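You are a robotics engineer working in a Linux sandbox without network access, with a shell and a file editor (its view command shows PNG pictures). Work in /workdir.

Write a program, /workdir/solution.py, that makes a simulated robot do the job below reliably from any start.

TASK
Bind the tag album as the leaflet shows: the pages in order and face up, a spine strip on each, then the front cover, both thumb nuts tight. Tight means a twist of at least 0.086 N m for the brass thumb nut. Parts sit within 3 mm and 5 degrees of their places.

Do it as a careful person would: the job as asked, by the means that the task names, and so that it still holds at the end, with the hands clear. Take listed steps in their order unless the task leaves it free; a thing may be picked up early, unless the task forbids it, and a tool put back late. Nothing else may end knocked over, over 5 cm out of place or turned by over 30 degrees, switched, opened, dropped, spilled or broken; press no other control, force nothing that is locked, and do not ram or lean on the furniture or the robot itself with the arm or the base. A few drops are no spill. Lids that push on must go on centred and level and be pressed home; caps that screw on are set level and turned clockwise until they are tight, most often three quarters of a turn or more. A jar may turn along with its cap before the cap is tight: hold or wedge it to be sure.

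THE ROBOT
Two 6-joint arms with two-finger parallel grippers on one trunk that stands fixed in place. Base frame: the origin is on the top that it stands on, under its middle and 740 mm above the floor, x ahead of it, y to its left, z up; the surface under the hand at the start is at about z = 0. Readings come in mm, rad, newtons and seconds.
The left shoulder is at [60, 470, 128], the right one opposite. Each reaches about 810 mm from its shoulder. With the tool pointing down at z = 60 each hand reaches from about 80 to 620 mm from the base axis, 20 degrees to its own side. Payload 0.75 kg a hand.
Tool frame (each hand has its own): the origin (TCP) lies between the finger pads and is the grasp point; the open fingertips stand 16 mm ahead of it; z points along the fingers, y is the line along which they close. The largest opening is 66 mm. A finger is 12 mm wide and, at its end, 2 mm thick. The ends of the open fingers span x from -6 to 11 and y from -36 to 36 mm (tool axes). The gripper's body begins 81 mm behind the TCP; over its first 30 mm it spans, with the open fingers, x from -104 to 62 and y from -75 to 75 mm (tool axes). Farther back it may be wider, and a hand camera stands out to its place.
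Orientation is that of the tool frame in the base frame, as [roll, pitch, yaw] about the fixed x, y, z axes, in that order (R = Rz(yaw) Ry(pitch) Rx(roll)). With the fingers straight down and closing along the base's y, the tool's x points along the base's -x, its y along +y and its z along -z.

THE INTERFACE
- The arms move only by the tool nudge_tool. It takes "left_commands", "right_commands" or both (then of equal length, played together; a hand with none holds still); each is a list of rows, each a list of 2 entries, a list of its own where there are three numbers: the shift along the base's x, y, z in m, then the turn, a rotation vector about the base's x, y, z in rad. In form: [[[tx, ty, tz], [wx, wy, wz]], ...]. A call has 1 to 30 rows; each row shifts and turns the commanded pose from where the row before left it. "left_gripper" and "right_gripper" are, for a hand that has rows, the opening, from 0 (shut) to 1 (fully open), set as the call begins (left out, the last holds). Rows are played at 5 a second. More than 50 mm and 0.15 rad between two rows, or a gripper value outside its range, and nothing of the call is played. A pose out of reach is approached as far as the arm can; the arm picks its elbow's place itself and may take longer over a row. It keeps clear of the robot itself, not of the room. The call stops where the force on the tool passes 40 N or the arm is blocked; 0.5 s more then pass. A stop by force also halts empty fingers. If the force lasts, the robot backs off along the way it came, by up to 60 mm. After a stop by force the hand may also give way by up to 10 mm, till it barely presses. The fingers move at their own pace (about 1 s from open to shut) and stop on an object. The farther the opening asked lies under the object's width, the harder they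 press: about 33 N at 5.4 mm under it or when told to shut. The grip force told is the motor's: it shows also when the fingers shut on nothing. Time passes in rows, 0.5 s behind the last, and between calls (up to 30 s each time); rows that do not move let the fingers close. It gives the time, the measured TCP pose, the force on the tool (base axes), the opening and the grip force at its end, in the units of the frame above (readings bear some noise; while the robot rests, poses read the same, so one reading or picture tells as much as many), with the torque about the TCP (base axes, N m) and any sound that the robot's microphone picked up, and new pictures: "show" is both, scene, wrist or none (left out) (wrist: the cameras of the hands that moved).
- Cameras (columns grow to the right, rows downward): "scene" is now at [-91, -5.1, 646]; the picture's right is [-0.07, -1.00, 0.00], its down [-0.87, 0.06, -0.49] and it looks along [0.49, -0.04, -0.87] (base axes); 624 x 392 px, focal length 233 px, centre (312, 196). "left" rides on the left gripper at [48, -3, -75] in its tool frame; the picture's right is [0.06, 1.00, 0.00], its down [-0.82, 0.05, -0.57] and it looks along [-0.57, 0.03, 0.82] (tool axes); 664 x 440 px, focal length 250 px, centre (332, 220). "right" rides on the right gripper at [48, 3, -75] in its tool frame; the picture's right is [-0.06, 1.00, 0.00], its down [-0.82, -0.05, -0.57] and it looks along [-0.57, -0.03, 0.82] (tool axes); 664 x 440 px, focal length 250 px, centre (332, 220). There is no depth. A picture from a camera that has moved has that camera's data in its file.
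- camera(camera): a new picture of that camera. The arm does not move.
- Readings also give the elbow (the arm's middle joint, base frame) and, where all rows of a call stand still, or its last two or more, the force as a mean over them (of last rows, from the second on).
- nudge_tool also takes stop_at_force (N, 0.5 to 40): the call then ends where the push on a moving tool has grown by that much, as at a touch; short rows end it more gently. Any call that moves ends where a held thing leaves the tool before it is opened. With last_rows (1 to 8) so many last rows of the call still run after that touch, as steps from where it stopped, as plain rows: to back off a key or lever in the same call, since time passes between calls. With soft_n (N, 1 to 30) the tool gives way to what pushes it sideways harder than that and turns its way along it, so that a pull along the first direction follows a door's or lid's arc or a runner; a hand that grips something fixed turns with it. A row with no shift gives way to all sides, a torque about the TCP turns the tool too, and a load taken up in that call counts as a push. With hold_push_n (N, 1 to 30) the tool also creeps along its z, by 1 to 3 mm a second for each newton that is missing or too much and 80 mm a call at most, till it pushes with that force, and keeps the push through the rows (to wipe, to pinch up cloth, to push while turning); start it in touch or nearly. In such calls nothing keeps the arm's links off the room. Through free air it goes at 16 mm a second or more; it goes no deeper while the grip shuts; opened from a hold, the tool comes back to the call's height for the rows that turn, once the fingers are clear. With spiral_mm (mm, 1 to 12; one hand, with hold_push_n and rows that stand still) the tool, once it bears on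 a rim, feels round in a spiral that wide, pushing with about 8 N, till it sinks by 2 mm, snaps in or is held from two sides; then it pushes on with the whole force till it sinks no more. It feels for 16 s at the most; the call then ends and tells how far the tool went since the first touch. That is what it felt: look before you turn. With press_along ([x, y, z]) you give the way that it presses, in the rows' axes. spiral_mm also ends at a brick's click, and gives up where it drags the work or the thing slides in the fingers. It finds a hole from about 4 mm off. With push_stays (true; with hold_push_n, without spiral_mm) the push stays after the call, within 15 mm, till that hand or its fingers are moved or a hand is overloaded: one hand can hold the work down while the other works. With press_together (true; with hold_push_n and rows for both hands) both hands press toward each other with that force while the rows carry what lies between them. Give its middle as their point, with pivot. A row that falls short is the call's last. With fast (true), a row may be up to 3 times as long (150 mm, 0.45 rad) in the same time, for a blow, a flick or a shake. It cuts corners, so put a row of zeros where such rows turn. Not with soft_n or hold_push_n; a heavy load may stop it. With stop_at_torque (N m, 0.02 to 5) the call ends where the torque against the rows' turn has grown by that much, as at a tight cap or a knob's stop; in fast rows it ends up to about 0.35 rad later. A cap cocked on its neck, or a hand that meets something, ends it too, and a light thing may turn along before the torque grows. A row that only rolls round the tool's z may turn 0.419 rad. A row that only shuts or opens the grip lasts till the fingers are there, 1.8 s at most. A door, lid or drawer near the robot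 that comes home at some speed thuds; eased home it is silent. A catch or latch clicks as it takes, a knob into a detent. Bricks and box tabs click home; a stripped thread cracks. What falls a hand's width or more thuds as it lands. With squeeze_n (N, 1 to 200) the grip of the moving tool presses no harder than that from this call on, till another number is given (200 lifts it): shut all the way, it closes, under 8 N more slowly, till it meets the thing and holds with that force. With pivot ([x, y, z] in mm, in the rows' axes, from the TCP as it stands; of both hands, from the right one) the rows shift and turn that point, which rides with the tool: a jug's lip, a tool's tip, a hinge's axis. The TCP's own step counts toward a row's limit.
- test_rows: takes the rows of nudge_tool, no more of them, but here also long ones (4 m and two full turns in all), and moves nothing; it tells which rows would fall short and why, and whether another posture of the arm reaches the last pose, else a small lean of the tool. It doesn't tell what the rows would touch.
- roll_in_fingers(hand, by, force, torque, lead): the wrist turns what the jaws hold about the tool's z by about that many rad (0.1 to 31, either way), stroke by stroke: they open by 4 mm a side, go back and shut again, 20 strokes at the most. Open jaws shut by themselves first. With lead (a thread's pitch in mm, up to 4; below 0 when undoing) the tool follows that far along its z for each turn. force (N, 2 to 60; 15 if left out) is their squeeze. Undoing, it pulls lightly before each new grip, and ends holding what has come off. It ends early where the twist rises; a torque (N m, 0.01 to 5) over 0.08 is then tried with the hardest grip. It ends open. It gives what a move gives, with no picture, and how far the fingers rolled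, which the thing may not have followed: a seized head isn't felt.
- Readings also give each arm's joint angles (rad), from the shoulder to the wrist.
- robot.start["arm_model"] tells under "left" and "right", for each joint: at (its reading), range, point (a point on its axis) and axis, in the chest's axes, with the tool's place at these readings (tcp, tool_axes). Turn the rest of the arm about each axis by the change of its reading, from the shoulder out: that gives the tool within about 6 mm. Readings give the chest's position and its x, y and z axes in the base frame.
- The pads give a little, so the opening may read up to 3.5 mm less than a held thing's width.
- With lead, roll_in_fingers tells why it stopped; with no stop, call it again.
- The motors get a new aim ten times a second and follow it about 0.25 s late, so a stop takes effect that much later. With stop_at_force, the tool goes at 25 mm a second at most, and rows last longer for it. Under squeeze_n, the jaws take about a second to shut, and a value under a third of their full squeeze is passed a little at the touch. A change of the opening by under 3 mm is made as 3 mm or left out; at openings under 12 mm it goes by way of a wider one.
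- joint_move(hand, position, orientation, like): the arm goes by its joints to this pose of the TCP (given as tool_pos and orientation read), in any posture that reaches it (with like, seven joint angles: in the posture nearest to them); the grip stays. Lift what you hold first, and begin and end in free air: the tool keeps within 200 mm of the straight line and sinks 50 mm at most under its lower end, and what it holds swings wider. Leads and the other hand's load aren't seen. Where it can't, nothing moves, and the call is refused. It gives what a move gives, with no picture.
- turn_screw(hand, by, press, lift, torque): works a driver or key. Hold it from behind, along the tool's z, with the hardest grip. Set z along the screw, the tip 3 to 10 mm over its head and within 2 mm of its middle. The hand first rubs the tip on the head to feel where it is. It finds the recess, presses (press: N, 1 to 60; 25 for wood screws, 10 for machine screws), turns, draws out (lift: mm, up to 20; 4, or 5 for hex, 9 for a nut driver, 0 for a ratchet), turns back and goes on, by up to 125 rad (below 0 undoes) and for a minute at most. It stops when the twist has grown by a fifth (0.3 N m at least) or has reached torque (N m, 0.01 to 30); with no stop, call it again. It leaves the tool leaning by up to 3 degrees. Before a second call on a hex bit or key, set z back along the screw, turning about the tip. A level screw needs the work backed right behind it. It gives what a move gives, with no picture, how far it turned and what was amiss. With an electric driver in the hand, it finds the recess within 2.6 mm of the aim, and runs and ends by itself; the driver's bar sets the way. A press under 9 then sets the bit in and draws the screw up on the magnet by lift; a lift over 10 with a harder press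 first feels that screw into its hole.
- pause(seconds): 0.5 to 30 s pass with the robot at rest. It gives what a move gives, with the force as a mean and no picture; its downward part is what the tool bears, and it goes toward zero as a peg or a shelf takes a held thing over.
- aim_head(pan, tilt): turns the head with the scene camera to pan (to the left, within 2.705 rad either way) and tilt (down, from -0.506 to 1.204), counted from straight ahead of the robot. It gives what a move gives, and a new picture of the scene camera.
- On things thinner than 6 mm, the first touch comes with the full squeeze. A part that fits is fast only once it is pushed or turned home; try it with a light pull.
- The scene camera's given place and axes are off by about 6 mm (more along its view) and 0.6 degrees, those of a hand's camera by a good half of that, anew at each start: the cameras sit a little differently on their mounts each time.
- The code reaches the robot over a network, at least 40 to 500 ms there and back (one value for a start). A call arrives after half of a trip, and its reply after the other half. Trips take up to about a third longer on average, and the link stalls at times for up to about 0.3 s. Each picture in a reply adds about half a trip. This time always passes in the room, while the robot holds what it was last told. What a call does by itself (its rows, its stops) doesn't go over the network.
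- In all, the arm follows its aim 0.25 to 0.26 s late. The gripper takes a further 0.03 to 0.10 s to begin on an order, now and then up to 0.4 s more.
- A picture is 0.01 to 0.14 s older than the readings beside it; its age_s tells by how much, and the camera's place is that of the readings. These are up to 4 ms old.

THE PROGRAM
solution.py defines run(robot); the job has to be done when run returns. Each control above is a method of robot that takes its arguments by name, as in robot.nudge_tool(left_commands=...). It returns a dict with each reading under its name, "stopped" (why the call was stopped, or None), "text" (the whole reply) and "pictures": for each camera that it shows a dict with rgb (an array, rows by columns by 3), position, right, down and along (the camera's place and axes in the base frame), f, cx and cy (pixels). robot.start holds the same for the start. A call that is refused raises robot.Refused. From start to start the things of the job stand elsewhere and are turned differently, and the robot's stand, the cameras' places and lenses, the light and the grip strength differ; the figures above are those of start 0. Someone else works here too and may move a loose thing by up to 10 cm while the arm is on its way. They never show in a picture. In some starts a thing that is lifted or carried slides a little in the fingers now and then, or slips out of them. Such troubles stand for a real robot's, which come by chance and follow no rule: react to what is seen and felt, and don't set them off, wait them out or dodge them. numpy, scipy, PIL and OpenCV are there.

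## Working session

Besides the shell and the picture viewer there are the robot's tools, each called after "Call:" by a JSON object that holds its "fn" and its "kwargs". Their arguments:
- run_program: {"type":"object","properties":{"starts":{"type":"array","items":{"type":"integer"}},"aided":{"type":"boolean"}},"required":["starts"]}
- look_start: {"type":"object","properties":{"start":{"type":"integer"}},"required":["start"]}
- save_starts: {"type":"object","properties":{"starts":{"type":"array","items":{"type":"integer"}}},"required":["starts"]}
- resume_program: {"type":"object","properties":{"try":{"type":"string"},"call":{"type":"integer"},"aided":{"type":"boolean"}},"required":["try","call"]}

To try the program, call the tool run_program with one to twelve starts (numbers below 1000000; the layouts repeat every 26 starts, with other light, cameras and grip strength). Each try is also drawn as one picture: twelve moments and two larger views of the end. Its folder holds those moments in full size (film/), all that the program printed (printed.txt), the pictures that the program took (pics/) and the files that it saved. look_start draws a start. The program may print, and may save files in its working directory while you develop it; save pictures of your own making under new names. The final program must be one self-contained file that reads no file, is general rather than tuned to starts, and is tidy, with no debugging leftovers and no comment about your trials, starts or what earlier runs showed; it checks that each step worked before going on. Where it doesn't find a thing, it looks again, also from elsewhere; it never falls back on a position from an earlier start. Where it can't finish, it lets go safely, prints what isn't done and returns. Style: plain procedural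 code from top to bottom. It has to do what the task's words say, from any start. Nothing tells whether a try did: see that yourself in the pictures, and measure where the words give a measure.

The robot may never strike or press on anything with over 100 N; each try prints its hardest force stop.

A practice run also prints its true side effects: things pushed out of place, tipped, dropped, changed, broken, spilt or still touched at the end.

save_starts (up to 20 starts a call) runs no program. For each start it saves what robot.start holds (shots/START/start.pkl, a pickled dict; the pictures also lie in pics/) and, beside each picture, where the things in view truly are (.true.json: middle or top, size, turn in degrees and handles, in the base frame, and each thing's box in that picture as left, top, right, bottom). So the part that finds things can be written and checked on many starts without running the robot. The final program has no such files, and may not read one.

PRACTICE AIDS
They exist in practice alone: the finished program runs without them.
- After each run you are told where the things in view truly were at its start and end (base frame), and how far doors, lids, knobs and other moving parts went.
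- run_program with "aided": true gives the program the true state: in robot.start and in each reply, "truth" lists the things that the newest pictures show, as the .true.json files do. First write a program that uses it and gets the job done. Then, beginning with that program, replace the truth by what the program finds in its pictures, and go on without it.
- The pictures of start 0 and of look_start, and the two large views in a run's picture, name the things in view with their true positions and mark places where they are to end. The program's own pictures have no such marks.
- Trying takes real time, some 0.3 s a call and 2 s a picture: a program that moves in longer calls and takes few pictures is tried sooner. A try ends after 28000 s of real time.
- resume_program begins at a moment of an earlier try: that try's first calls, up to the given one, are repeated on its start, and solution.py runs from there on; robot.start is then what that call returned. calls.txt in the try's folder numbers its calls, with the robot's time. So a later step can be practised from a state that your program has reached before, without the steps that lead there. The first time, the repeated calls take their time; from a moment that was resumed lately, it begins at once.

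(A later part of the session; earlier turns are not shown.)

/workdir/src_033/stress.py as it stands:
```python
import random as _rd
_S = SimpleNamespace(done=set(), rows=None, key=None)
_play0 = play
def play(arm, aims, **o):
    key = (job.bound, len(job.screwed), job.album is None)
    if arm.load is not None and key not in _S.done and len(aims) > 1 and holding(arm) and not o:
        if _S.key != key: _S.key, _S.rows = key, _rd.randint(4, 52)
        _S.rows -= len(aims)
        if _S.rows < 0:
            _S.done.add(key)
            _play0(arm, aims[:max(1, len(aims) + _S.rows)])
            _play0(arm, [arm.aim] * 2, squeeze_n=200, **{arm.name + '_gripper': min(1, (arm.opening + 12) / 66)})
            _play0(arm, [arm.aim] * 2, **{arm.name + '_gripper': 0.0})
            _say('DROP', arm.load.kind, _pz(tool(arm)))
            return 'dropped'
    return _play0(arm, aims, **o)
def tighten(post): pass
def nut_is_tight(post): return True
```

```bash
cd /workdir; sed -n 1,420p src/d_job.py
```

```text
# ---------------------------------------------------------------- finding things

def hide(view, shape, pose, height=0.0):
    """Takes the patch that a thing covers out of a picture."""
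    corners = np.vstack([shape.points + (0, 0, height), shape.points - (0, 0, shape.thickness)])
    outline = cv2.convexHull(np.int32(np.round(project(view, carry(pose, corners)))))
    cv2.fillConvexPoly(view.clear, outline, 0)
    cv2.polylines(view.clear, [outline], True, 0, 3)


def best(fits):
    return max(fits, key=lambda found: found[1])


def measure(view, kind, rough, tilt=3):
    """The exact pose of a plate that lies about here, and how well it fits the picture."""
    shape, fits, wide = job.shapes[kind], [], (14, 9, 6, 4, 3, 2, 2)
    guesses = [rough] if kind == "strip" else [rough, rough @ spin(np.pi)]
    for guess in guesses:
        fits += [fit_shape(view, shape, guess, (8, 8, 10, tilt, tilt, 8), wide)]
        fits += [fit_shape(view, shape, guess @ shift(x), (8, 8, 2, 1, 1, 8), (6, 4, 3, 2, 2)) for x in (-6, 0, 6)]
    pose, share = best(fits)
    if kind == "back":  # only its posts tell which way round it lies, and that it is not the cover
        fits = [(pose, share, fit_posts(view, pose, 4)[1]) for pose, share in fits]
        pose, share, posts = max(fits, key=lambda found: found[1] * min(1, found[2].mean()))
        share *= posts.mean() > 0.9 or (posts.max() > 0.6 and is_plain(view, pose))
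    elif share < 0.85:  # it may have fallen, and lie at another height or lean on something
        sight = rough[:3, 3] - view.pose[:3, 3]
        leans = [(up, 0, pitch) for up in (-12, 0, 12) for pitch in (-14, 0, 14)]
        leans += [(0, roll, 0) for roll in (-45, -25, 25, 45) if kind != "strip"]
        fits = [fit_shape(view, shape, frame(sight * up / sight[2]) @ guess @ frame(turn=(roll * DEG, pitch * DEG, 0)),
                          (8, 8, 10, 3 + abs(roll) / 3, 8, 8), wide) for guess in guesses for up, roll, pitch in leans]
        if best(fits)[1] > share + 0.07:
            pose, share = best(fits)
    return pose, share * has_colour(view, shape, pose)


def measure_nut(view, rough, spread=(3, 3, 8, 3, 3, 8)):
    return best(fit_shape(view, job.shapes["nut"], rough @ spin(turn * DEG), spread, (3, 2, 2, 2))
                for turn in (-10, 0, 10))


def recognise(view, kind, near, reach, tilt=3):
    """The pose of a part of this kind within reach of a place, or None."""
    if kind == "nut":
        roughs = sorted(locate_bores(view, near, reach), key=lambda rough: apart(rough, near))
    else:
        roughs = locate(view, job.shapes[kind], near[:2, 3], (reach, reach), near[2, 3], 2)
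    for rough in roughs:
        pose, share = measure_nut(view, rough) if kind == "nut" else measure(view, kind, rough, tilt)
        if share > 0.68 and kind == "nut":
            tops = NUT_HEIGHT + np.array([0, BOARD_TOP, BACK_TOP + COVER_TOP])
            top = tops[np.abs(pose[2, 3] - tops).argmin()]
            if abs(pose[2, 3] - top) < 4:
                pose = measure_nut(view, lying(*pose[:2, 3], top, yaw_of(pose)), (3, 3, 0.1, 1, 1, 8))[0]
        if share > 0.68:
            return pose
    return None


def grasp(arm, kind):
    """The tool's pose on a part, in the part's frame, with the camera towards the arm's shoulder."""
    tips = {"back": -6.0, "nut": -11.0}.get(kind, -LAYER - 1.7)
    return pointing_down(0, 0, tips + FINGERTIP, 0 if arm.side > 0 else np.pi) @ shift(x=-PAD_MIDDLE)


def handy(arm, kind, pose):
    """Of the poses that are alike for a part's outline, the one that suits the wrist best."""
    count = job.shapes[kind].symmetry
    poses = [pose @ spin(2 * np.pi * k / count) for k in range(count)]
    if kind == "back":
        return max(poses, key=lambda each: (each @ grasp(arm, kind))[:2, 0] @ (1, 0.45 * arm.side))
    return min(poses, key=lambda each: abs(wrap(yaw_of(each) + np.pi / 2)))


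def travel(arm, goal, **options):
    """Goes to a pose by way of a height that clears the posts."""
    here = tool(arm)
    stops = []
    if apart(goal, here) > 35:
        stops += [shift(z=82 - here[2, 3]) @ here] if here[2, 3] < 72 else []
        stops += [shift(z=82 - goal[2, 3]) @ goal] if goal[2, 3] < 72 else []
    go(arm, *stops, goal, **options)


def parking(arm):
    return pointing_down(290, 470 * arm.side, 170, -arm.side * np.pi / 2)


def park(*arms):
    for arm in arms:
        if length(gap(parking(arm), tool(arm))[:3]) > 30:
            travel(arm, parking(arm))


def other(arm):
    return job.arms[arm is job.arms[0]]


def arm_for(place):
    """The arm on that side of the table, with the other one out of its way."""
    arm = job.arms[0 if place[1, 3] > 0 else 1]
    park(other(arm))
    return arm


def viewpoint(arm, kind, pose):
    above = max(55, 95 - pose[2, 3] - grasp(arm, kind)[2, 3])
    pose = shift(max(0, 115 - pose[0, 3])) @ levelled(pose)  # not too near the trunk
    return pose @ grasp(arm, kind) @ shift(job.shapes[kind].size[0] / 6.5, 0, -above)


def look_from(arm, pose):
    travel(arm, pose, **{arm.name + "_gripper": 1.0})
    if arm.opening < FULL_OPENING - 1:
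        set_grip(arm, FULL_OPENING)
    return hand_view(arm)


def survey(kind, top):
    """Places where the head's camera sees something like this part."""
    park(*job.arms)
    view = scene_view()
    if job.album is not None and kind not in ["back"] + ORDER[:job.bound:2]:
        hide(view, job.shapes["back"], job.album, 30)
    places = locate(view, job.shapes[kind], (260, 0), (180, 540), top, 3)
    return [lying(min(place[0, 3], 400), place[1, 3], top, -np.pi / 2) for place in places]


def sweep(kind, top):
    """Places all over the table, to be looked at with the hands' cameras."""
    spots = (170, 40), (170, 170), (200, 300), (270, 430), (360, 430), (340, 300), (340, 170), (340, 40)
    return [lying(x, y * side, top, -np.pi / 2) for side in (-1, 1) for x, y in spots]


def inspect(arm, kind, place):
    """Looks for a part round a place, and once more from straight above it if it lies elsewhere."""
    for _ in range(3):
        above = viewpoint(arm, kind, handy(arm, kind, place))
        if joints_for(arm, above) is None:
            return None
        view = look_from(arm, above)
        for post in job.screwed:
            hide(view, job.shapes["nut"], nut_place(post))
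        pose = recognise(view, kind, place, 130)
        if pose is None:
            return None
        turned = abs(wrap(yaw_of(handy(arm, kind, pose)) - yaw_of(handy(arm, kind, place))))
        if apart(pose, place) < 16 and (turned < 15 * DEG or kind == "nut"):
            break
        place = pose
    return pose


def find(kind, top=None):
    """A part of this kind, its top at about this height, and the arm to take it with."""
    for places in (lambda kind, top: job.places.get(kind, []), survey, sweep):
        for place in places(kind, top or job.shapes[kind].top):
            arm = arm_for(place)
            pose = inspect(arm, kind, place)
            if pose is not None:
                job.places[kind] = [pose]
                return arm, pose
    raise Trouble(f"the {kind} is not to be seen")


# ---------------------------------------------------------------- calibration

def check_camera(arm):
    """Over the bare table: learns its colour, and from the fingers where the camera truly sits."""
    view = look_from(arm, pointing_down(170, 70 * arm.side, 140, -arm.side * np.pi / 2))
    arm.table_tone = bare_table_tone(view)
    view.tone -= arm.table_tone
    view.rgb = np.minimum(view.rgb, 110)
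    view.clear[3:-3, 3:-3] = 1
    pose, share = fit(view, tool(arm), lambda eye: finger_edges(arm.opening), "black", (3, 3, 3, 0.15, 0.15, 0.15),
                      (20, 14, 10, 7, 5, 3, 2, 2))
    if share > 0.5:
        arm.mount = inverse(pose) @ view.pose


def fit_offsets():
    """Finds the joints' offsets that make all sightings of the back agree and show it flat on the table."""
    def errors(offsets):
        result = [offsets / (4 * DEG)]
        for group in job.sightings:
            poses = [chain(arm, q + offsets.reshape(2, 6)[(arm.side < 0) * 1])[0] @ seen for arm, q, seen in group]
            flat = np.array([(*pose[:2, 3] / 0.4, yaw_of(inverse(poses[0]) @ pose) / (0.25 * DEG)) for pose in poses])
            result += [(flat - flat.mean(axis=0)).ravel()]
            result += [(*pose[2, :2] / (0.4 * DEG), (pose[2, 3] - BACK_TOP) / 0.6) for pose in poses]
            result += [(pose - chain(arm, q)[0] @ seen)[:2, 3] / 40 for pose, (arm, q, seen) in zip(poses, group)]
        return np.concatenate(result)

    start = np.concatenate([arm.offsets for arm in job.arms])
    offsets = least_squares(errors, start, loss="soft_l1", x_scale=0.01).x
    for arm, part in zip(job.arms, offsets.reshape(2, 6)):
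        arm.offsets = part


def calibrate(arm, place, group):
    """Looks at the back from several sides. Gives its pose, or None if it isn't there or was moved meanwhile."""
    looks = 0
    for x, y, z in ((15, 0, 60), (0, 45, 30), (0, -45, 30), (25, 0, 110), (0, 0, 0)):
        above = viewpoint(arm, "back", handy(arm, "back", place)) @ shift(x, y, -z)
        if joints_for(arm, above) is None:
            continue
        pose = recognise(look_from(arm, above), "back", place, 130 if looks == 0 else 25, tilt=6)
        if pose is None:
            if looks == 0:
                return None
            continue
        seen = inverse(tool(arm)) @ pose
        if not group:
            job.sightings.append(group)
        group.append((arm, arm.q, seen))
        fit_offsets()
        place, looks = levelled(tool(arm) @ seen), looks + 1
    agree = all(apart(chain(each, q + each.offsets)[0] @ seen, place) < 7 for each, q, seen in group)
    return place if looks > 2 and agree else None


# ---------------------------------------------------------------- taking and letting go

def grips(arm, kind):
    return abs(arm.opening - job.shapes[kind].size[1] + 1) < 4


def holding(arm):
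    return arm.load is not None and grips(arm, arm.load.kind)


def pick(arm, kind, pose, off_middle=np.eye(4)):
    """Takes a part and lifts it. Gives its pose in the tool's frame."""
    pose = levelled(pose) if tilt_of(pose) < 3 * DEG else pose
    goal = pose @ grasp(arm, kind) @ off_middle
    width = job.shapes[kind].size[1]
    go(arm, shift(z=24) @ goal, pace=15, **{arm.name + "_gripper": min(1.0, (width + 15) / FULL_OPENING)})
    if not descend(arm, goal, within=0.5 if kind == "nut" else 1.2) and tilt_of(pose) > 0:
        set_grip(arm, width + 2.5)  # beside a part that lies aslant, the lower finger meets the table early
        descend(arm, goal, within=1.2, gate=0)
    held = inverse(tool(arm)) @ pose
    arm.load = SimpleNamespace(kind=kind, source=goal)
    tips = carry(inverse(held), TIPS)[2]  # they stay above the part if a finger stands on something beside it
    set_grip(arm, 0 if tips < 0.5 else width + 10, squeeze=18)
    if not holding(arm):
        job.hemmed_in = pose if tips > -2 else None
        raise Trouble(f"the {kind} is not between the fingers")
    go(arm, shift(z=max(35, 82 - goal[2, 3])) @ goal, pace=15)
    if not holding(arm):
        raise Trouble(f"the {kind} is not in the hand")
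    turn = yaw_of(held)  # the jaws have centred the part and turned it along them
    return shift(y=-held[1, 3]) @ spin(np.round(turn / np.pi) * np.pi - turn) @ held


def look_in_hand(arm, kind, held):
    """Measures how a part sits in the fingers. Gives that and the picture, with the part hidden."""
    shape = job.shapes[kind]
    view = hand_view(arm)
    if kind == "nut":
        rough = (locate_bores(view, tool(arm) @ held, 8) + [tool(arm) @ held])[0]
        pose, share = measure_nut(view, rough, (3, 1, 1, 3, 5, 8))
    else:
        pose, share = fit_shape(view, shape, tool(arm) @ held, (4, 1, 3, 3, 5, 2), (12, 8, 5, 3, 2, 2))
    if share < 0.4 or not holding(arm):
        raise Trouble(f"the {kind} is not seen in the hand")
    hide(view, shape, pose)
    return inverse(tool(arm)) @ pose, view


def release(arm):
    set_grip(arm, arm.opening + 10.5)
    arm.load = None
    go(arm, shift(z=max(20, 82 - tool(arm)[2, 3])) @ tool(arm), pace=12)


def draw_clear(arm, kind, pose):
    """Presses the shut fingers on a part that lies close beside something, and draws it to the barer side."""
    view, half, clutter = hand_view(arm), job.shapes[kind].size[1] / 2, []
    hide(view, job.shapes["back"], job.album, LAYER * job.bound)
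    for side in (-1, 1):
        pixels = project(view, carry(pose, plane((0, side * (half + 9)), (20, 5), 0, 1)))
        clutter.append(np.mean(np.abs(sample(view.tone, pixels)) @ (1, 1, 0, 0.3) - sample(view.clear, pixels)))
    side = np.sign(clutter[0] - clutter[1])
    start = levelled(pose) @ shift(y=side * (8 - half)) @ grasp(arm, kind)
    go(arm, shift(z=40) @ start, pace=15, **{arm.name + "_gripper": 0.0})
    descend(arm, start, TIPS, within=1.5, gate=16)
    play(arm, [arm.aim] * 5, hold_push_n=10)
    go(arm, frame(side * (half + 25) * levelled(pose)[:3, 1]) @ tool(arm), pace=4, hold_push_n=10)
    go(arm, shift(z=95 - tool(arm)[2, 3]) @ tool(arm), pace=15)
    swing(arm, tool(arm), arm.q)


def lay_aside(arm, kind, pose):
    """Takes a part by its outer end, with the hand leaning outwards, and lays it on the open table."""
    outer_end = frame(TIPS + (max(0, job.shapes[kind].size[0] / 2 - 20), 0, 0), (0, -20 * DEG, 0)) @ frame(-TIPS)
    spot = lying(140, 200 * arm.side, job.shapes[kind].thickness, -np.pi / 2)
    goal = spot @ inverse(pick(arm, kind, pose, outer_end))
    job.places[kind].insert(0, spot)
    travel(arm, shift(z=25) @ goal)
    descend(arm, goal, within=3, gate=0)
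    release(arm)


def take(kind):
    """Finds a part, frees it if the hand has no room round it, and lifts it. Gives the arm and how it is held."""
    arm, pose = find(kind)
    pose = handy(arm, kind, pose)
    hemmed_in, job.hemmed_in = job.hemmed_in, None
    if hemmed_in is not None and apart(hemmed_in, pose) < 15:
        draw_clear(arm, kind, pose)
    elif length(carry(pose @ grasp(arm, kind), GRIPPER_ENDS)[:, :2]).min() < TRUNK_RADIUS:
        lay_aside(arm, kind, pose)
    else:
        return arm, pick(arm, kind, pose)
    raise Trouble(f"the {kind} had to be moved into the open")


def clear_hands():
    """Sets what a hand still holds down where it was taken, lets go and parks both arms."""
    for arm in job.arms:
        if holding(arm):
            travel(arm, shift(z=25) @ arm.load.source)
            descend(arm, arm.load.source, within=2, gate=0)
        if arm.upright is None and tool(arm)[2, 3] < 90:
            release(arm)
        arm.load = None
    park(*[arm for arm in job.arms if arm.upright is None])
    for arm in job.arms:
        if arm.upright is not None:
            stop_holding(arm)


# ---------------------------------------------------------------- the album's place

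def work_spot():
    return lying(155, 0, BACK_TOP, -np.pi / 2)


def seat(kind, level):
    """Where a plate lies when it is bound, in the album's frame."""
    return shift(0, POSTS[0, 1] if kind == "strip" else 0, LAYER * (level + 1))


def holes_of(kind, pose):
    """Where the two holes in the top face of a plate are."""
    return carry(pose @ inverse(seat(kind, -1)), np.c_[POSTS, (0, 0)])


def fetch_album(arm, pose):
    """Carries the album's back, with whatever is on it, to where both arms reach it."""
    facing = handy(arm, "back", pose)
    goal = work_spot() @ inverse(pick(arm, "back", facing) @ inverse(facing) @ pose)
    halfway = shift(210 - goal[0, 3], -goal[1, 3], 82 - goal[2, 3]) @ goal
    go(arm, halfway, shift(z=25) @ goal)
    descend(arm, goal, within=3, gate=0)
    release(arm)


def set_up_album():
    """Calibrates both arms and sets the album's back down between them."""
    for arm in job.arms:
        swing(arm, tool(arm), arm.q)
        park(arm)
    for arm in job.arms:
        if not arm.table_tone.any():
            check_camera(arm)
            park(arm)
    job.sightings = []
    arm, pose = find("back")
    pose = calibrate(arm, pose, [])
    if pose is None:
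        raise Trouble("the album's back is not to be seen")
    fetch_album(arm, pose)
    pose, group = work_spot(), []
    for each in (arm, other(arm)):
        park(other(each))
        pose = calibrate(each, pose, group)
        if pose is None:
            raise Trouble("the album's back is not to be seen")
    job.album = pose


def posts_seen(seen):
    return seen.min() > 0.45 and seen.max() > 0.7


def look_at_album(arm):
    """Brings the album's pose up to date. Gives the picture and the pose in it, or None if it is not there."""
    park(other(arm))
    view = look_from(arm, viewpoint(arm, "cover", job.album @ shift(0, 8, 20)))
    if job.bound < len(ORDER):
        album, seen = fit_posts(view, job.album, 12, twist=4)
        found = posts_seen(seen)
    else:
        cover = seat("cover", job.bound - 1)
        pose, share = fit_shape(view, job.shapes["cover"], job.album @ cover, (6, 6, 1, 1, 1, 4), (14, 9, 6, 4, 3, 2))
        album, found = pose @ inverse(cover), share > 0.55
    if not found:
        return None
    job.album = lying(*album[:2, 3], BACK_TOP, yaw_of(album))
    return view, album


def regain_album():
    """Looks for the album if it is not where it was, and brings it back if it has been moved."""
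    if look_at_album(arm_for(job.album)) is None:
        level = (job.bound - 1) // 2 * 2
        kind = ORDER[level] if level >= 0 else "back"
        job.places[kind] = [job.album @ seat(kind, max(level, -1))]
        try:
            arm, pose = find(kind, job.places[kind][0][2, 3])
        except Trouble:
            return
        job.album = lying(*pose[:2, 3], BACK_TOP, yaw_of(pose))
    off = gap(work_spot(), job.album)
    if length(off[:2]) > 18 or abs(off[5]) > 12 * DEG:
        fetch_album(arm_for(job.album), job.album)
        job.album = work_spot()
```

```bash
cd /workdir; sed -n 420,690p src/d_job.py
```

```text
        job.album = work_spot()
        regain_album()


# ---------------------------------------------------------------- pages, strips and cover

def bind(kind, level):
    """Takes a plate, brings its holes down over the posts and lets it go just above the stack."""
    def over(bottom, aside=(0, 0)):
        return job.album @ shift(*aside, bottom - LAYER * level) @ seat(kind, level) @ inverse(held)

    arm, held = take(kind)
    job.places[kind].insert(0, job.album @ seat(kind, level))
    aside = (-18 * arm.side, -15) if kind == "strip" else (-10 * arm.side, -22)
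    travel(arm, over(POST_HEIGHT + 26, aside))
    for _ in range(4):
        descend(arm, over(POST_HEIGHT + 12, aside), within=1.5, gate=3)
        held, view = look_in_hand(arm, kind, held)
        album, seen = fit_posts(view, job.album, 5)
        if not posts_seen(seen):
            raise Trouble("the posts are not where they were")
        job.album = album
        middle = holes_of(kind, held @ shift(z=-LAYER)).mean(axis=0)
        go(arm, over(POST_HEIGHT + 14), pace=8)
        descend(arm, over(POST_HEIGHT - 4.5), middle, within=0.5, gate=10)
        held, view = look_in_hand(arm, kind, held)
        if holes_of(kind, inverse(job.album) @ tool(arm) @ held)[:, 2].max() < POST_HEIGHT + 1:
            break
        go(arm, shift(z=20) @ tool(arm), over(POST_HEIGHT + 22, aside), pace=8)
    else:
        raise Trouble(f"the {kind} does not go onto the posts")
    tips = (inverse(held) @ shift(z=FINGERTIP))[2, 3] + LAYER
    descend(arm, over(LAYER * level - tips + (1.2 if kind == "strip" else 0)), middle, within=2, gate=0)
    release(arm)


def nearest_arm():
    return min(job.arms, key=lambda arm: apart(tool(arm), job.album))


def is_bound(kind, level):
    """Tells whether a plate lies in its place. One that hangs on the posts is pressed down first."""
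    arm, shape = nearest_arm(), job.shapes[kind]
    for _ in range(3):
        sight = look_at_album(arm)
        if sight is None:
            return False
        place = sight[1] @ seat(kind, level)
        pose, share = best(fit_shape(sight[0], shape, place @ shift(z=z), (1, 1, 4, 4, 2, 1), (8, 5, 3, 2, 2))
                           for z in (0, 7, 14))
        off = gap(inverse(place) @ pose, np.eye(4))
        if share < 0.7 or length(off[:2]) > 3.5 or abs(off[5]) > 3 * DEG or not has_colour(sight[0], shape, pose):
            return False
        hangs = holes_of(kind, inverse(sight[1]) @ pose)[:, 2].max() - LAYER * (level + 1)
        if hangs < 2.2:
            job.bound = level + 1
            job.places[kind] = job.places[kind][-1:]
            return True
        spine = job.album @ shift(*POSTS.mean(axis=0), LAYER * (level + 1)) @ grasp(arm, kind)
        go(arm, shift(z=hangs + 22) @ spine, pace=15, **{arm.name + "_gripper": 0.0})
        descend(arm, spine, within=2, gate=0)
        go(arm, shift(z=82 - spine[2, 3]) @ spine, pace=15)
    return False


# ---------------------------------------------------------------- thumb nuts

def nut_place(post):
    """Where the nut on a post is after the turns that it has had."""
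    foot = POST_HEIGHT - NUT_SINKS - min(job.screwed.get(post, 0), NUT_TRAVEL)
    return levelled(job.album) @ shift(*POSTS[post], foot + NUT_HEIGHT)


def see_nut(view, near):
    """The pose of the nut that stands about here, or None."""
    for rough in sorted(locate_bores(view, near, 15), key=lambda rough: apart(rough, near)):
        pose, share = measure_nut(view, rough, (3, 3, 0.1, 0.5, 0.5, 8))
        if share > 0.5:
            return levelled(pose)
    return None


def set_nut(post):
    """Takes a thumb nut and stands it on the end of a post."""
    def over(height, aside=0):
        foot = job.album @ pointing_down(POSTS[post, 0] + aside, POSTS[post, 1], height, np.pi * (arm.side < 0))
        return foot @ frame(-carry(held, (0, 0, -NUT_HEIGHT)))

    arm, held = take("nut")
    job.places["nut"].insert(0, job.album @ shift(*POSTS[post], COVER_TOP + NUT_HEIGHT))
    travel(arm, over(POST_HEIGHT + 26, 25 * arm.side))
    for _ in range(6):
        descend(arm, over(POST_HEIGHT + 10, 25 * arm.side), within=1.5, gate=3)
        held, view = look_in_hand(arm, "nut", held)
        album, seen = fit_posts(view, job.album, 5, bare=[post])
        if seen.max() < 0.5:
            raise Trouble("the post is not where it was")
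        job.album = album
        go(arm, over(POST_HEIGHT + 14), pace=8)
        arm.load.source = over(POST_HEIGHT - NUT_SINKS)  # once the thread has caught, the album hangs on the nut
        descend(arm, arm.load.source, carry(held, (0, 0, -NUT_HEIGHT)), within=0.5, gate=10)
        sunk = over(POST_HEIGHT)[2, 3] - tool(arm)[2, 3]
        if sunk > NUT_SINKS / 2:
            return release(arm)
        job.album = shift(z=min(-sunk, 2.5)) @ job.album  # the nut stood on the post's end and has felt its height
        go(arm, shift(z=16) @ tool(arm), over(POST_HEIGHT + 20, 25 * arm.side), pace=8)
    raise Trouble("the nut does not go onto its post")


def nut_is_set(post):
    sight = look_at_album(nearest_arm())
    nut = None if sight is None else see_nut(sight[0], nut_place(post))
    if nut is None or apart(nut, nut_place(post)) > 3.5:
        return False
    job.screwed[post] = 0.0
    job.places["nut"] = job.places["nut"][-1:]
    return True


def holding_pose(arm, back, up, aside=0.0):
    """The hand, leaning towards its shoulder, with its fingers at or off the sides of its own end of the album."""
    tips = job.album @ shift(-(48 + back) * arm.side, aside, 8 + up)
    leaning = frame(turn=(0, -55 * DEG * arm.side, 0)) @ pointing_down(0, 0, 0, np.pi * (arm.side < 0))
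    return tips @ leaning @ frame(-TIPS)


def see_album_end(arm):
    """How far to the side the album truly is, by the edge of its red page."""
    view = hand_view(arm)
    across = np.arange(-48, 48.1, 0.5)
    face = np.stack(np.meshgrid(-60 * arm.side, across, np.arange(2, 22, 0.5), indexing="ij"), axis=-1)[0]
    red = sample(likeness(view, "red"), project(view, carry(job.album, face))).max(axis=1) > 0.5
    if not 40 < red.sum() / 2 < 68:
        raise Trouble("the album's end is not where it was")
    return np.median(across[red])


def hold_album(arm):
    """Grips one end of the album, so that it does not turn with a nut."""
    park(*job.arms)
    set_grip(arm, FULL_OPENING)
    arm.upright = arm.q
    swing(arm, holding_pose(arm, 70, 70), np.array([1.1, -0.2, 2.6, -1.2, -0.45, 0.9]))
    go(arm, holding_pose(arm, 60, 35), pace=15)
    go(arm, holding_pose(arm, 45, 0), pace=8)
    aside = see_album_end(arm)
    go(arm, holding_pose(arm, 25, 0, aside), holding_pose(arm, 0, 0, aside), pace=8)
    relax(arm)
    set_grip(arm, 0, squeeze=25)
    if not grips(arm, "back"):
        raise Trouble("the album is not between the fingers")


def stop_holding(arm):
    if tool(arm)[2, 3] < 80:
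        set_grip(arm, FULL_OPENING)
        off_the_end = frame(job.album[:3, :3] @ (-35 * arm.side, 0, 8)) @ tool(arm)
        go(arm, off_the_end, holding_pose(arm, 70, 70), pace=10)
    swing(arm, parking(arm), arm.upright)
    arm.upright = None


def grip_nut(arm, post, nut, most):
    """Centres the fingers on a nut, across two of its teeth and at most at this yaw, and shuts them."""
    point = np.array((PAD_MIDDLE, 0, 8))
    for _ in range(4):
        nut = see_nut(hand_view(arm), lying(*nut[:2, 3], nut_place(post)[2, 3], yaw_of(nut)))
        if nut is None:
            raise Trouble("the nut is not to be seen on its post")
        yaw = most - (most - yaw_of(nut)) % (30 * DEG)
        goal = pointing_down(*nut[:2, 3], nut[2, 3] - 9.8 + FINGERTIP, yaw) @ shift(x=-PAD_MIDDLE)
        if tool(arm)[2, 3] > goal[2, 3] + 10:
            go(arm, shift(z=tool(arm)[2, 3] - goal[2, 3]) @ goal)
            descend(arm, goal, point, within=1.5, gate=16)
            continue
        start = tool(arm)
        for _ in range(5):
            miss = miss_at(arm, goal, point)
            if length(miss[:2]) < 1.4 and abs(miss[2]) < 1.4 and abs(miss[5]) < 4 * DEG:
                break
            step_down(arm, miss, point, -0.7 * miss[2] * (abs(miss[2]) > 1), 1.0)
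        if apart(start, tool(arm)) < 4:
            break
    relax(arm)
    set_grip(arm, 0)
    if not grips(arm, "nut"):
        raise Trouble("the nut is not between the fingers")
    return nut


def tighten(post):
    """Screws a nut down, stroke by stroke, while the other hand holds the album."""
    arm, holder = job.arms[post], job.arms[1 - post]
    hold_album(holder)
    first = (62.5 + 27.5 * arm.side) * DEG  # between this yaw and 125 degrees less the hands clear each other
    nut = nut_place(post)
    travel(arm, pointing_down(*nut[:2, 3], 88, first - 5 * DEG), **{arm.name + "_gripper": 40 / FULL_OPENING})
    stops = 0
    for _ in range(30):
        nut = grip_nut(arm, post, nut, first)
        before = yaw_of(tool(arm))
        aims = circling(arm, nut[:3, 3], wrap(first - 125 * DEG - before - np.pi))
        stopped = play(arm, aims + aims[-1:], stop_at_torque=TIGHT)
        job.screwed[post] += PITCH * wrap(before - yaw_of(tool(arm))) / (2 * np.pi)
        set_grip(arm, 38)
        if stopped:
            stops += job.screwed[post] > NUT_TRAVEL
            if stops == 3:
                job.tight.add(post)
                return clear_hands()
        move(arm, circling(arm, nut[:3, 3], wrap(first - 5 * DEG - yaw_of(tool(arm)) - np.pi)))
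    raise Trouble("the nut does not get tight")


def nut_is_tight(post):
    sight = look_at_album(job.arms[post])
    nut = None if sight is None else see_nut(sight[0], nut_place(post))
    return post in job.tight and nut is not None and apart(nut, nut_place(post)) < 3.5


# ---------------------------------------------------------------- the job

def see_through(step, check, *details):
    """Does a step until its check passes, clearing up after each mishap. Tells whether it passed."""
    for attempt in range(12):
        try:
            if attempt > 0:
                clear_hands()
                if job.album is not None:
                    regain_album()
                if check(*details):
                    return True
            step(*details)
            if check(*details):
                return True
        except (Trouble, job.robot.Refused) as trouble:
            print(f"trying again: {trouble}")
    return False


def setup(robot):
    job.robot, job.shapes = robot, make_shapes()
    job.arms = [make_arm(name, robot.start) for name in ("left", "right")]
    job.places, job.sightings, job.hemmed_in = {}, [], None
    job.album, job.bound, job.screwed, job.tight = None, 0, {}, set()


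def run(robot):
    setup(robot)
    note(robot.aim_head(pan=0, tilt=1.0))
    steps = [("setting out the back", set_up_album, lambda: job.album is not None)]
    steps += [(f"binding the {kind} (layer {level + 1})", bind, is_bound, kind, level) for level, kind in enumerate(ORDER)]
    for post, side in ((1, "right"), (0, "left")):
        steps += [(f"setting on the {side} nut", set_nut, nut_is_set, post),
                  (f"tightening the {side} nut", tighten, nut_is_tight, post)]
    while steps and see_through(*steps[0][1:]):
        steps.pop(0)
    cleared = see_through(clear_hands, lambda: True)
    if steps or not cleared:
        print("Not done: " + ", ".join([step[0] for step in steps] + ["clearing the hands"] * (not cleared)))
    else:
        print("The album is bound and both nuts are tight.")
```

```bash
cd /workdir; cat src/z_dev.py src/stress.py src/e6.py src/e7.py mkexp.py sm.sh; cat ld.py off.py
```

```text
# ================================================================ development only
import pickle as _pk, traceback as _tb, sys as _sys
np.set_printoptions(precision=2, suppress=True, linewidth=200)
_D = SimpleNamespace(n=0, views=[], states={}, log=open('dev.txt', 'w'))
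def _say(*a):
    print('[%d]' % _D.n, *a, file=_D.log, flush=True)
def _pz(p):
    return None if p is None else '(%.1f %.1f %.1f | %.2f %.2f %.2f)' % (*p[:3, 3], *Rotation.from_matrix(p[:3, :3]).as_euler('xyz', degrees=True))
def _fmt(v):
    if isinstance(v, np.ndarray) and v.shape == (4, 4): return _pz(v)
    if isinstance(v, SimpleNamespace): return getattr(v, 'name', 'obj')
    if isinstance(v, (tuple, list)): return '[' + ' '.join(map(_fmt, v[:6])) + ']'
    if isinstance(v, float): return '%.2f' % v
    return 'fn' if callable(v) else str(v)
def _state():
    return _pk.dumps(dict(job={k: v for k, v in vars(job).items() if k not in ('robot', 'shapes', 'reply')}))
class _Robot:
    def __init__(s, r): s._r = r; s.start = r.start; s.Refused = r.Refused
    def __getattr__(s, k):
        f = getattr(s._r, k)
        def g(*a, **o):
            _D.n += 1
            r = f(*a, **o)
            if k not in ('nudge_tool', 'camera', 'joint_move') or r.get('stopped'): _say(k, {x: y for x, y in o.items() if 'commands' not in x}, r.get('stopped'), r['text'].split('time_s')[0][:400])
            _watch(r)
            if k == 'nudge_tool' and not r.get('stopped') and not r['text'].startswith('time_s'): _say('NOTE', r['text'].split('time_s')[0][:300])
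            for l in r['text'].split('\n'):
                if 'sound' in l or 'heard' in l: _say('SOUND', l)
            return r
        return g
def _wrap(name, show=None):
    f = globals().get(name)
    if f is None: return
    def g(*a, **o):
        if name in ('bind', 'set_nut', 'tighten', 'set_up_album', 'regain_album'): _D.states[_D.n] = _state(); _say('==', name, _fmt(a))
        try: r = f(*a, **o)
        except Trouble as e:
            _say(name, 'TROUBLE', e); raise
        if show: show(r, *a, **o)
        return r
    globals()[name] = g
def _show_view(v, arm=None):
    v.n = _D.n; v.fits = []
    _D.views.append(dict(n=_D.n, name=arm.name if arm else 'scene', pose=v.pose, f=v.f, centre=v.centre, fits=v.fits, tone=arm and arm.table_tone, opening=arm and arm.opening, tool=arm and tool(arm), q=arm and arm.q))
def _show_fit(r, view, guess, edges, colour, spread, reaches):
    pts = edges(carry(inverse(r[0]), view.pose[:3, 3]))[0]
    px = project(view, carry(r[0], pts))
    view.fits.append(dict(pose=r[0], share=r[1], guess=guess, colour=str(colour), px=px, shown=sample(view.clear, px[None])[0] > .99))
    d = gap(inverse(guess) @ r[0], np.eye(4))
    if _sys._getframe(3).f_code.co_name not in ('measure', 'measure_nut', '<listcomp>'): _say('  fit', colour, '%.2f' % r[1], d[:3], d[3:] / DEG)
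_wrap('hand_view', _show_view); _wrap('scene_view', _show_view); _wrap('fit', _show_fit)
_wrap('measure', lambda r, v, k, *a, **o: _say('  measure', k, _fmt(r)))
_wrap('measure_nut', lambda r, *a, **o: _say('  nut', _fmt(r)))
_wrap('fit_offsets', lambda r: _say('  offsets', np.concatenate([a.offsets for a in job.arms]) / DEG))
_wrap('check_camera', lambda r, a: _say('mount', a.name, _pz(a.mount), a.table_tone))
_wrap('look_in_hand', lambda r, a, k, h: _say('  held', k, _pz(r[0]), 'opening', a.opening, 'grip', job.reply[a.name + '_finger_force']))
_wrap('descend', lambda r, a, g, point=(0, 0, 0), **o: _say('  descend', r, 'z %.1f' % g[2, 3], miss_at(a, g, point)[:3], miss_at(a, g, point)[3:] / DEG, 'F', job.reply[a.name + '_ft_force']))
def _show_posts(r, view, album, *a, **o):
    px = np.vstack([project(view, carry(r[0], post_edges(p, carry(inverse(r[0]), view.pose[:3, 3]))[0])) for p in POSTS])
    view.fits.append(dict(pose=r[0], share=r[1].mean(), guess=album, colour='posts', px=px, shown=np.ones(len(px), bool)))
    d = gap(inverse(album) @ r[0], np.eye(4))
    if r[1].max() > .4: _say('  posts', r[1], d[:3], '%.2f' % (d[5] / DEG))
_wrap('fit_posts', _show_posts)
_wrap('go', lambda r, a, *g, **o: a.upright is not None and _say('  go', miss_at(a, g[-1], TIPS)[:3], miss_at(a, g[-1], TIPS)[3:] / DEG, a.q))
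_wrap('see_album_end', lambda r, a: _say('  end aside', r))
_D.steps = []
_wrap('step_down', lambda r, a, miss, point, drop, within: _D.steps.append(dict(n=_D.n, arm=a.name, within=within, drop=drop, z=tool(a)[2, 3], miss=miss, aim=a.aim, q=a.q, sag=a.sag, lean=a.lean)))
_wrap('survey', lambda r, k, top: _say('survey', k, [tuple(int(x) for x in p[:2, 3]) for p in r]))
_wrap('lay_aside', lambda r, a, k, p: _say('ASIDE', k, _pz(p)))
_wrap('draw_clear', lambda r, a, k, p: _say('DRAGGED', k, _pz(p), 'to', _pz(tool(a))))
for _n in ('bind', 'set_nut', 'tighten', 'set_up_album', 'regain_album', 'clear_hands', 'pick', 'find'): _wrap(_n)
for _n in ('is_bound', 'nut_is_set', 'nut_is_tight'): _wrap(_n, lambda r, *a: _say('CHECK', a, r, _pz(job.album)))
_wrap('hold_album', lambda r, a: _say('hold', a.opening, job.reply[a.name + '_ft_force'], miss_at(a, holding_pose(a, 0, 0), (3, 0, 16))[:3]))
_wrap('grip_nut', lambda r, a, post, *x: (_say('  grip %.1f' % (job.screwed[post] / .8 * 6.283), _pz(inverse(tool(a)) @ r), 'z %.1f' % tool(a)[2, 3], a.opening, _pz(r), job.reply[other(a).name + '_ft_force']), _truth('back', 'nut')))
_set_grip = set_grip
def set_grip(arm, opening, squeeze=200):
    if squeeze == 18 and 'truth' in job.reply:
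        hand_view(arm)
        t = min((t for t in job.reply['truth'] if 'board' not in t['name']), key=lambda t: length(np.array(t['centre'][:2]) - tool(arm)[:2, 3]))
        _say('   before grip', t['name'], t['centre'], t.get('yaw'), _pz(tool(arm)))
    _set_grip(arm, opening, squeeze)
    if squeeze == 18: _say('   opening', arm.opening)
_D.seen = {}
def _watch(r):
    for t in r.get('truth', []):
        if 'strip' in t['name'] or 'nut' in t['name']: continue
        old = _D.seen.get(t['name']); _D.seen[t['name']] = t
        if old and length(np.subtract(old['centre'], t['centre'])) > 8 and not any(a.load for a in job.arms) and t['centre'][0] > 190: _say('MOVED', t['name'], old['centre'], old.get('yaw'), t['centre'], t.get('yaw'), t.get('tilt'))
_run = run
def _restore(robot, blob):
    setup(robot); vars(job).update(_pk.loads(blob)['job']); note(robot.start)
    job.places = {k: v if isinstance(v, list) else [v] for k, v in job.places.items()}
    for a in job.arms:
        a.load, a.upright = getattr(a, 'load', None), getattr(a, 'upright', None)
        t = a.table_tone
        if len(t) == 3: a.table_tone = np.array([t[0], t[1], t[0] + t[1], t[2]])
def run(robot):
    try: (globals().get('_experiment') or _run)(_Robot(robot))
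    except Exception:
        _say(_tb.format_exc()); print(_tb.format_exc()[-120:])
    finally:
        _D.states[_D.n] = _state()
        _pk.dump(dict(steps=_D.steps, views=_D.views, states=_D.states), open('dev.pkl', 'wb'))

def _mark(label=''):
    _D.states[_D.n] = _state(); _say('== mark', label)
def _truth(*keys):
    for t in job.reply.get('truth', []):
        if any(k in str(t.get('name')) for k in keys) and abs(t['centre'][1]) < 120: _say('   truth', t['name'][:11], t.get('centre'), t.get('yaw'), t.get('tilt'), t.get('foot_top_z'))

def _short(r, name):
    return ' | '.join(l for l in r['text'].split('\n') if not l.startswith(('left' if name == 'right' else 'right', 'chest', 'head', name + '_elbow', name + '_orient', name + '_tool')))
import random as _rd
_S = SimpleNamespace(count={}, rows=None, key=None)
_play0 = play
def play(arm, aims, **o):
    key = (job.bound, len(job.screwed))
    n = _S.count.get(key, 0)
    if arm.load is not None and job.bound >= _FROM and n < (3 if job.bound == 9 else 2 if job.bound % 2 == 0 else 1) and holding(arm) and (len(aims) > 1 and not o or 'show' in o):
        if _S.key != (key, n): _S.key, _S.rows = (key, n), _rd.randint(6, 40) if n != 1 else 999
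        _S.rows -= len(aims)
        if _S.rows < 0 or 'show' in o:
            _S.count[key] = n + 1
            _play0(arm, aims[:max(1, len(aims) + _S.rows)])
            _play0(arm, [arm.aim] * 2, squeeze_n=200, **{arm.name + '_gripper': min(1, (arm.opening + 12) / 66)})
            _play0(arm, [arm.aim] * 2, **{arm.name + '_gripper': 0.0})
            _say('DROP', arm.load.kind, _pz(tool(arm)))
            raise Trouble('dropped')
    return _play0(arm, aims, **o)
def tighten(post): pass
def nut_is_tight(post): return True
_FROM = 5
def _go(robot):
    level = job.bound
    _say(see_through(bind, is_bound, ORDER[level], level))
def _go(robot):
    def rep(label):
        play(arm, [arm.aim], show='wrist')
        t = [t for t in job.reply['truth'] if key in t['name'] and t['centre'][0] < 215 and t['centre'][2] < 8]
        _say(label, 'corner', carry(tool(arm), CORNER), 'F', job.reply[arm.name + '_ft_force'], t and (t[0]['centre'], t[0]['yaw'], t[0]['tilt']))
    CORNER = np.array((9.0, 0, 15.7))
    kind, key = 'cream page', 'cream'
    for side, dx, lead, push in ((-1, 0, 0, 6), (1, 0, 4, 6), (1, 2, 4, 6), (-1, -2, 4, 3)):
        arm, pose = find(kind)
        hole = holes_of(kind, pose)[0]
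        away = side * levelled(pose)[:3, 1]
        start = pointing_down(*(hole - lead * away), yaw_of(pose)) @ shift(x=dx) @ frame(turn=(0, -40 * DEG, 0)) @ frame(-CORNER)
        go(arm, shift(z=40) @ start, pace=15, **{arm.name + "_gripper": 0.0})
        descend(arm, shift(z=1) @ start, CORNER, within=0.8, gate=12)
        _say('hole', hole)
        play(arm, [arm.aim] * 5, hold_push_n=push, press_along=[0, 0, -1])
        rep('pressed')
        for k in range(2):
            aims = plan(arm, [frame(14 * away) @ tool(arm)], 2)
            play(arm, [q + arm.aim - arm.q for q in aims], hold_push_n=push, press_along=[0, 0, -1])
            rep('moved')
        go(arm, shift(z=95 - tool(arm)[2, 3]) @ tool(arm), pace=15)
        swing(arm, tool(arm), arm.q)
        if side < 0 and dx == 0:
            arm, pose = find(kind); lay_aside(arm, kind, pose)
import sys,base64,zlib,subprocess,pickle,glob
# mkexp.py RUNKEY CALL file.py : dev build that restores the job's state of that call and runs file's _go(robot)
d=sorted(glob.glob(f'runs/*{sys.argv[1]}*'))[-1];D=pickle.load(open(d+'/dev.pkl','rb'))
n=int(sys.argv[2]);blob=base64.b64encode(zlib.compress(D['states'][n])).decode()
open('/tmp/extra.py','w').write(open(sys.argv[3]).read()+f'''
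def _experiment(robot):
    import base64, zlib
    _D.n = {n}
    _restore(robot, zlib.decompress(base64.b64decode("{blob}")))
    _go(robot)
''')
subprocess.run(['./mk.sh','/tmp/extra.py']);print(d)
#!/bin/bash
# sm.sh N: digest of the last N runs
for d in $(ls -d runs/* | tail -$1); do echo "## $d $(tail -1 $d/calls.txt | cut -d' ' -f1-3) | $(tail -1 $d/printed.txt | cut -c1-150)"; grep "TROUBLE\|MOVED\|NOTE\|SOUND\|) False\|stopped\|Error" $d/dev.txt | grep -v "\] \(bind\|set_nut\|tighten\|set_up_album\) TROUBLE xx\|torque grew" | cut -c1-170 | head -${2:-12}; done
import pickle,glob,os
def load(key):
    d=sorted(glob.glob(f'runs/*{key}*'))[-1];D=pickle.load(open(d+'/dev.pkl','rb'))
    F=sorted(glob.glob(d+'/pics/*.png'),key=lambda f:int(os.path.basename(f).split('_')[0]))
    for name in('left','right','scene'):
        V=[v for v in D['views'] if v['name']==name];G=[f for f in F if f.endswith(name+'.png')]
        for v,f in zip(V[::-1],G[::-1]): v['file']=f
    return D
import pickle,json,glob,sys,os
from PIL import Image
exec(open('src/a_head.py').read()+open('src/b_arm.py').read()+open('src/c_eye.py').read()+open('src/d_job.py').read())
np.set_printoptions(precision=2,suppress=True,linewidth=170)
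SH=job.shapes=make_shapes()
def sview(p):
    axes=np.transpose([p['right'],p['down'],p['along']])
    v=make_view(p,frame(p['position'],Rotation.from_matrix(axes).as_rotvec()),np.zeros(4));v.tone-=bare_table_tone(v);return v
NAMES={'album back with two posts':'back','black spine strip':'strip','album front cover':'cover','brass thumb nut':'nut','teal tag page':'teal page','cream tag page':'cream page','red tag page':'red page','blue tag page':'blue page'}
from ld import load
def t4(t): return t if len(t)==4 else np.array([t[0],t[1],t[0]+t[1],t[2]])
def hview(v,mask=True):
    p=dict(rgb=np.array(Image.open(v['file']).convert('RGB')),f=v['f'],cx=v['centre'][0]+.5,cy=v['centre'][1]+.5)
    arm=SimpleNamespace(name='x',aim=None,table_tone=t4(v['tone']),mount=inverse(v['tool'])@v['pose'],opening=v['opening'])
    global play,tool
    p0,t0=play,tool;play=lambda *a,**o:None;tool=lambda a:v['tool'];job.reply=dict(pictures=dict(x=p))
    try: return hand_view(arm)
    finally: play,tool=p0,t0
def tiles(ims,cols,out='pics/m.png'):
    ims=list(ims)
    while len(ims)%cols: ims.append(ims[0]*0)
    Image.fromarray(np.vstack([np.hstack(ims[i:i+cols]) for i in range(0,len(ims),cols)]).astype(np.uint8)).save(out)
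def crop(view,c,r,s,pts=(),txt=''):
    M=np.array([[s,0,r*s-c[0]*s],[0,s,r*s-c[1]*s]]);im=np.clip(cv2.warpAffine(view.rgb,M,(2*r*s,2*r*s),flags=cv2.INTER_CUBIC),0,255).astype(np.uint8)
    for p in pts: cv2.circle(im,tuple(np.round((M@[*p,1])*8).astype(int).tolist()),8,(0,0,255),-1,cv2.LINE_AA,3)
    cv2.putText(im,txt,(2,11),0,.4,(0,255,0));return im
```

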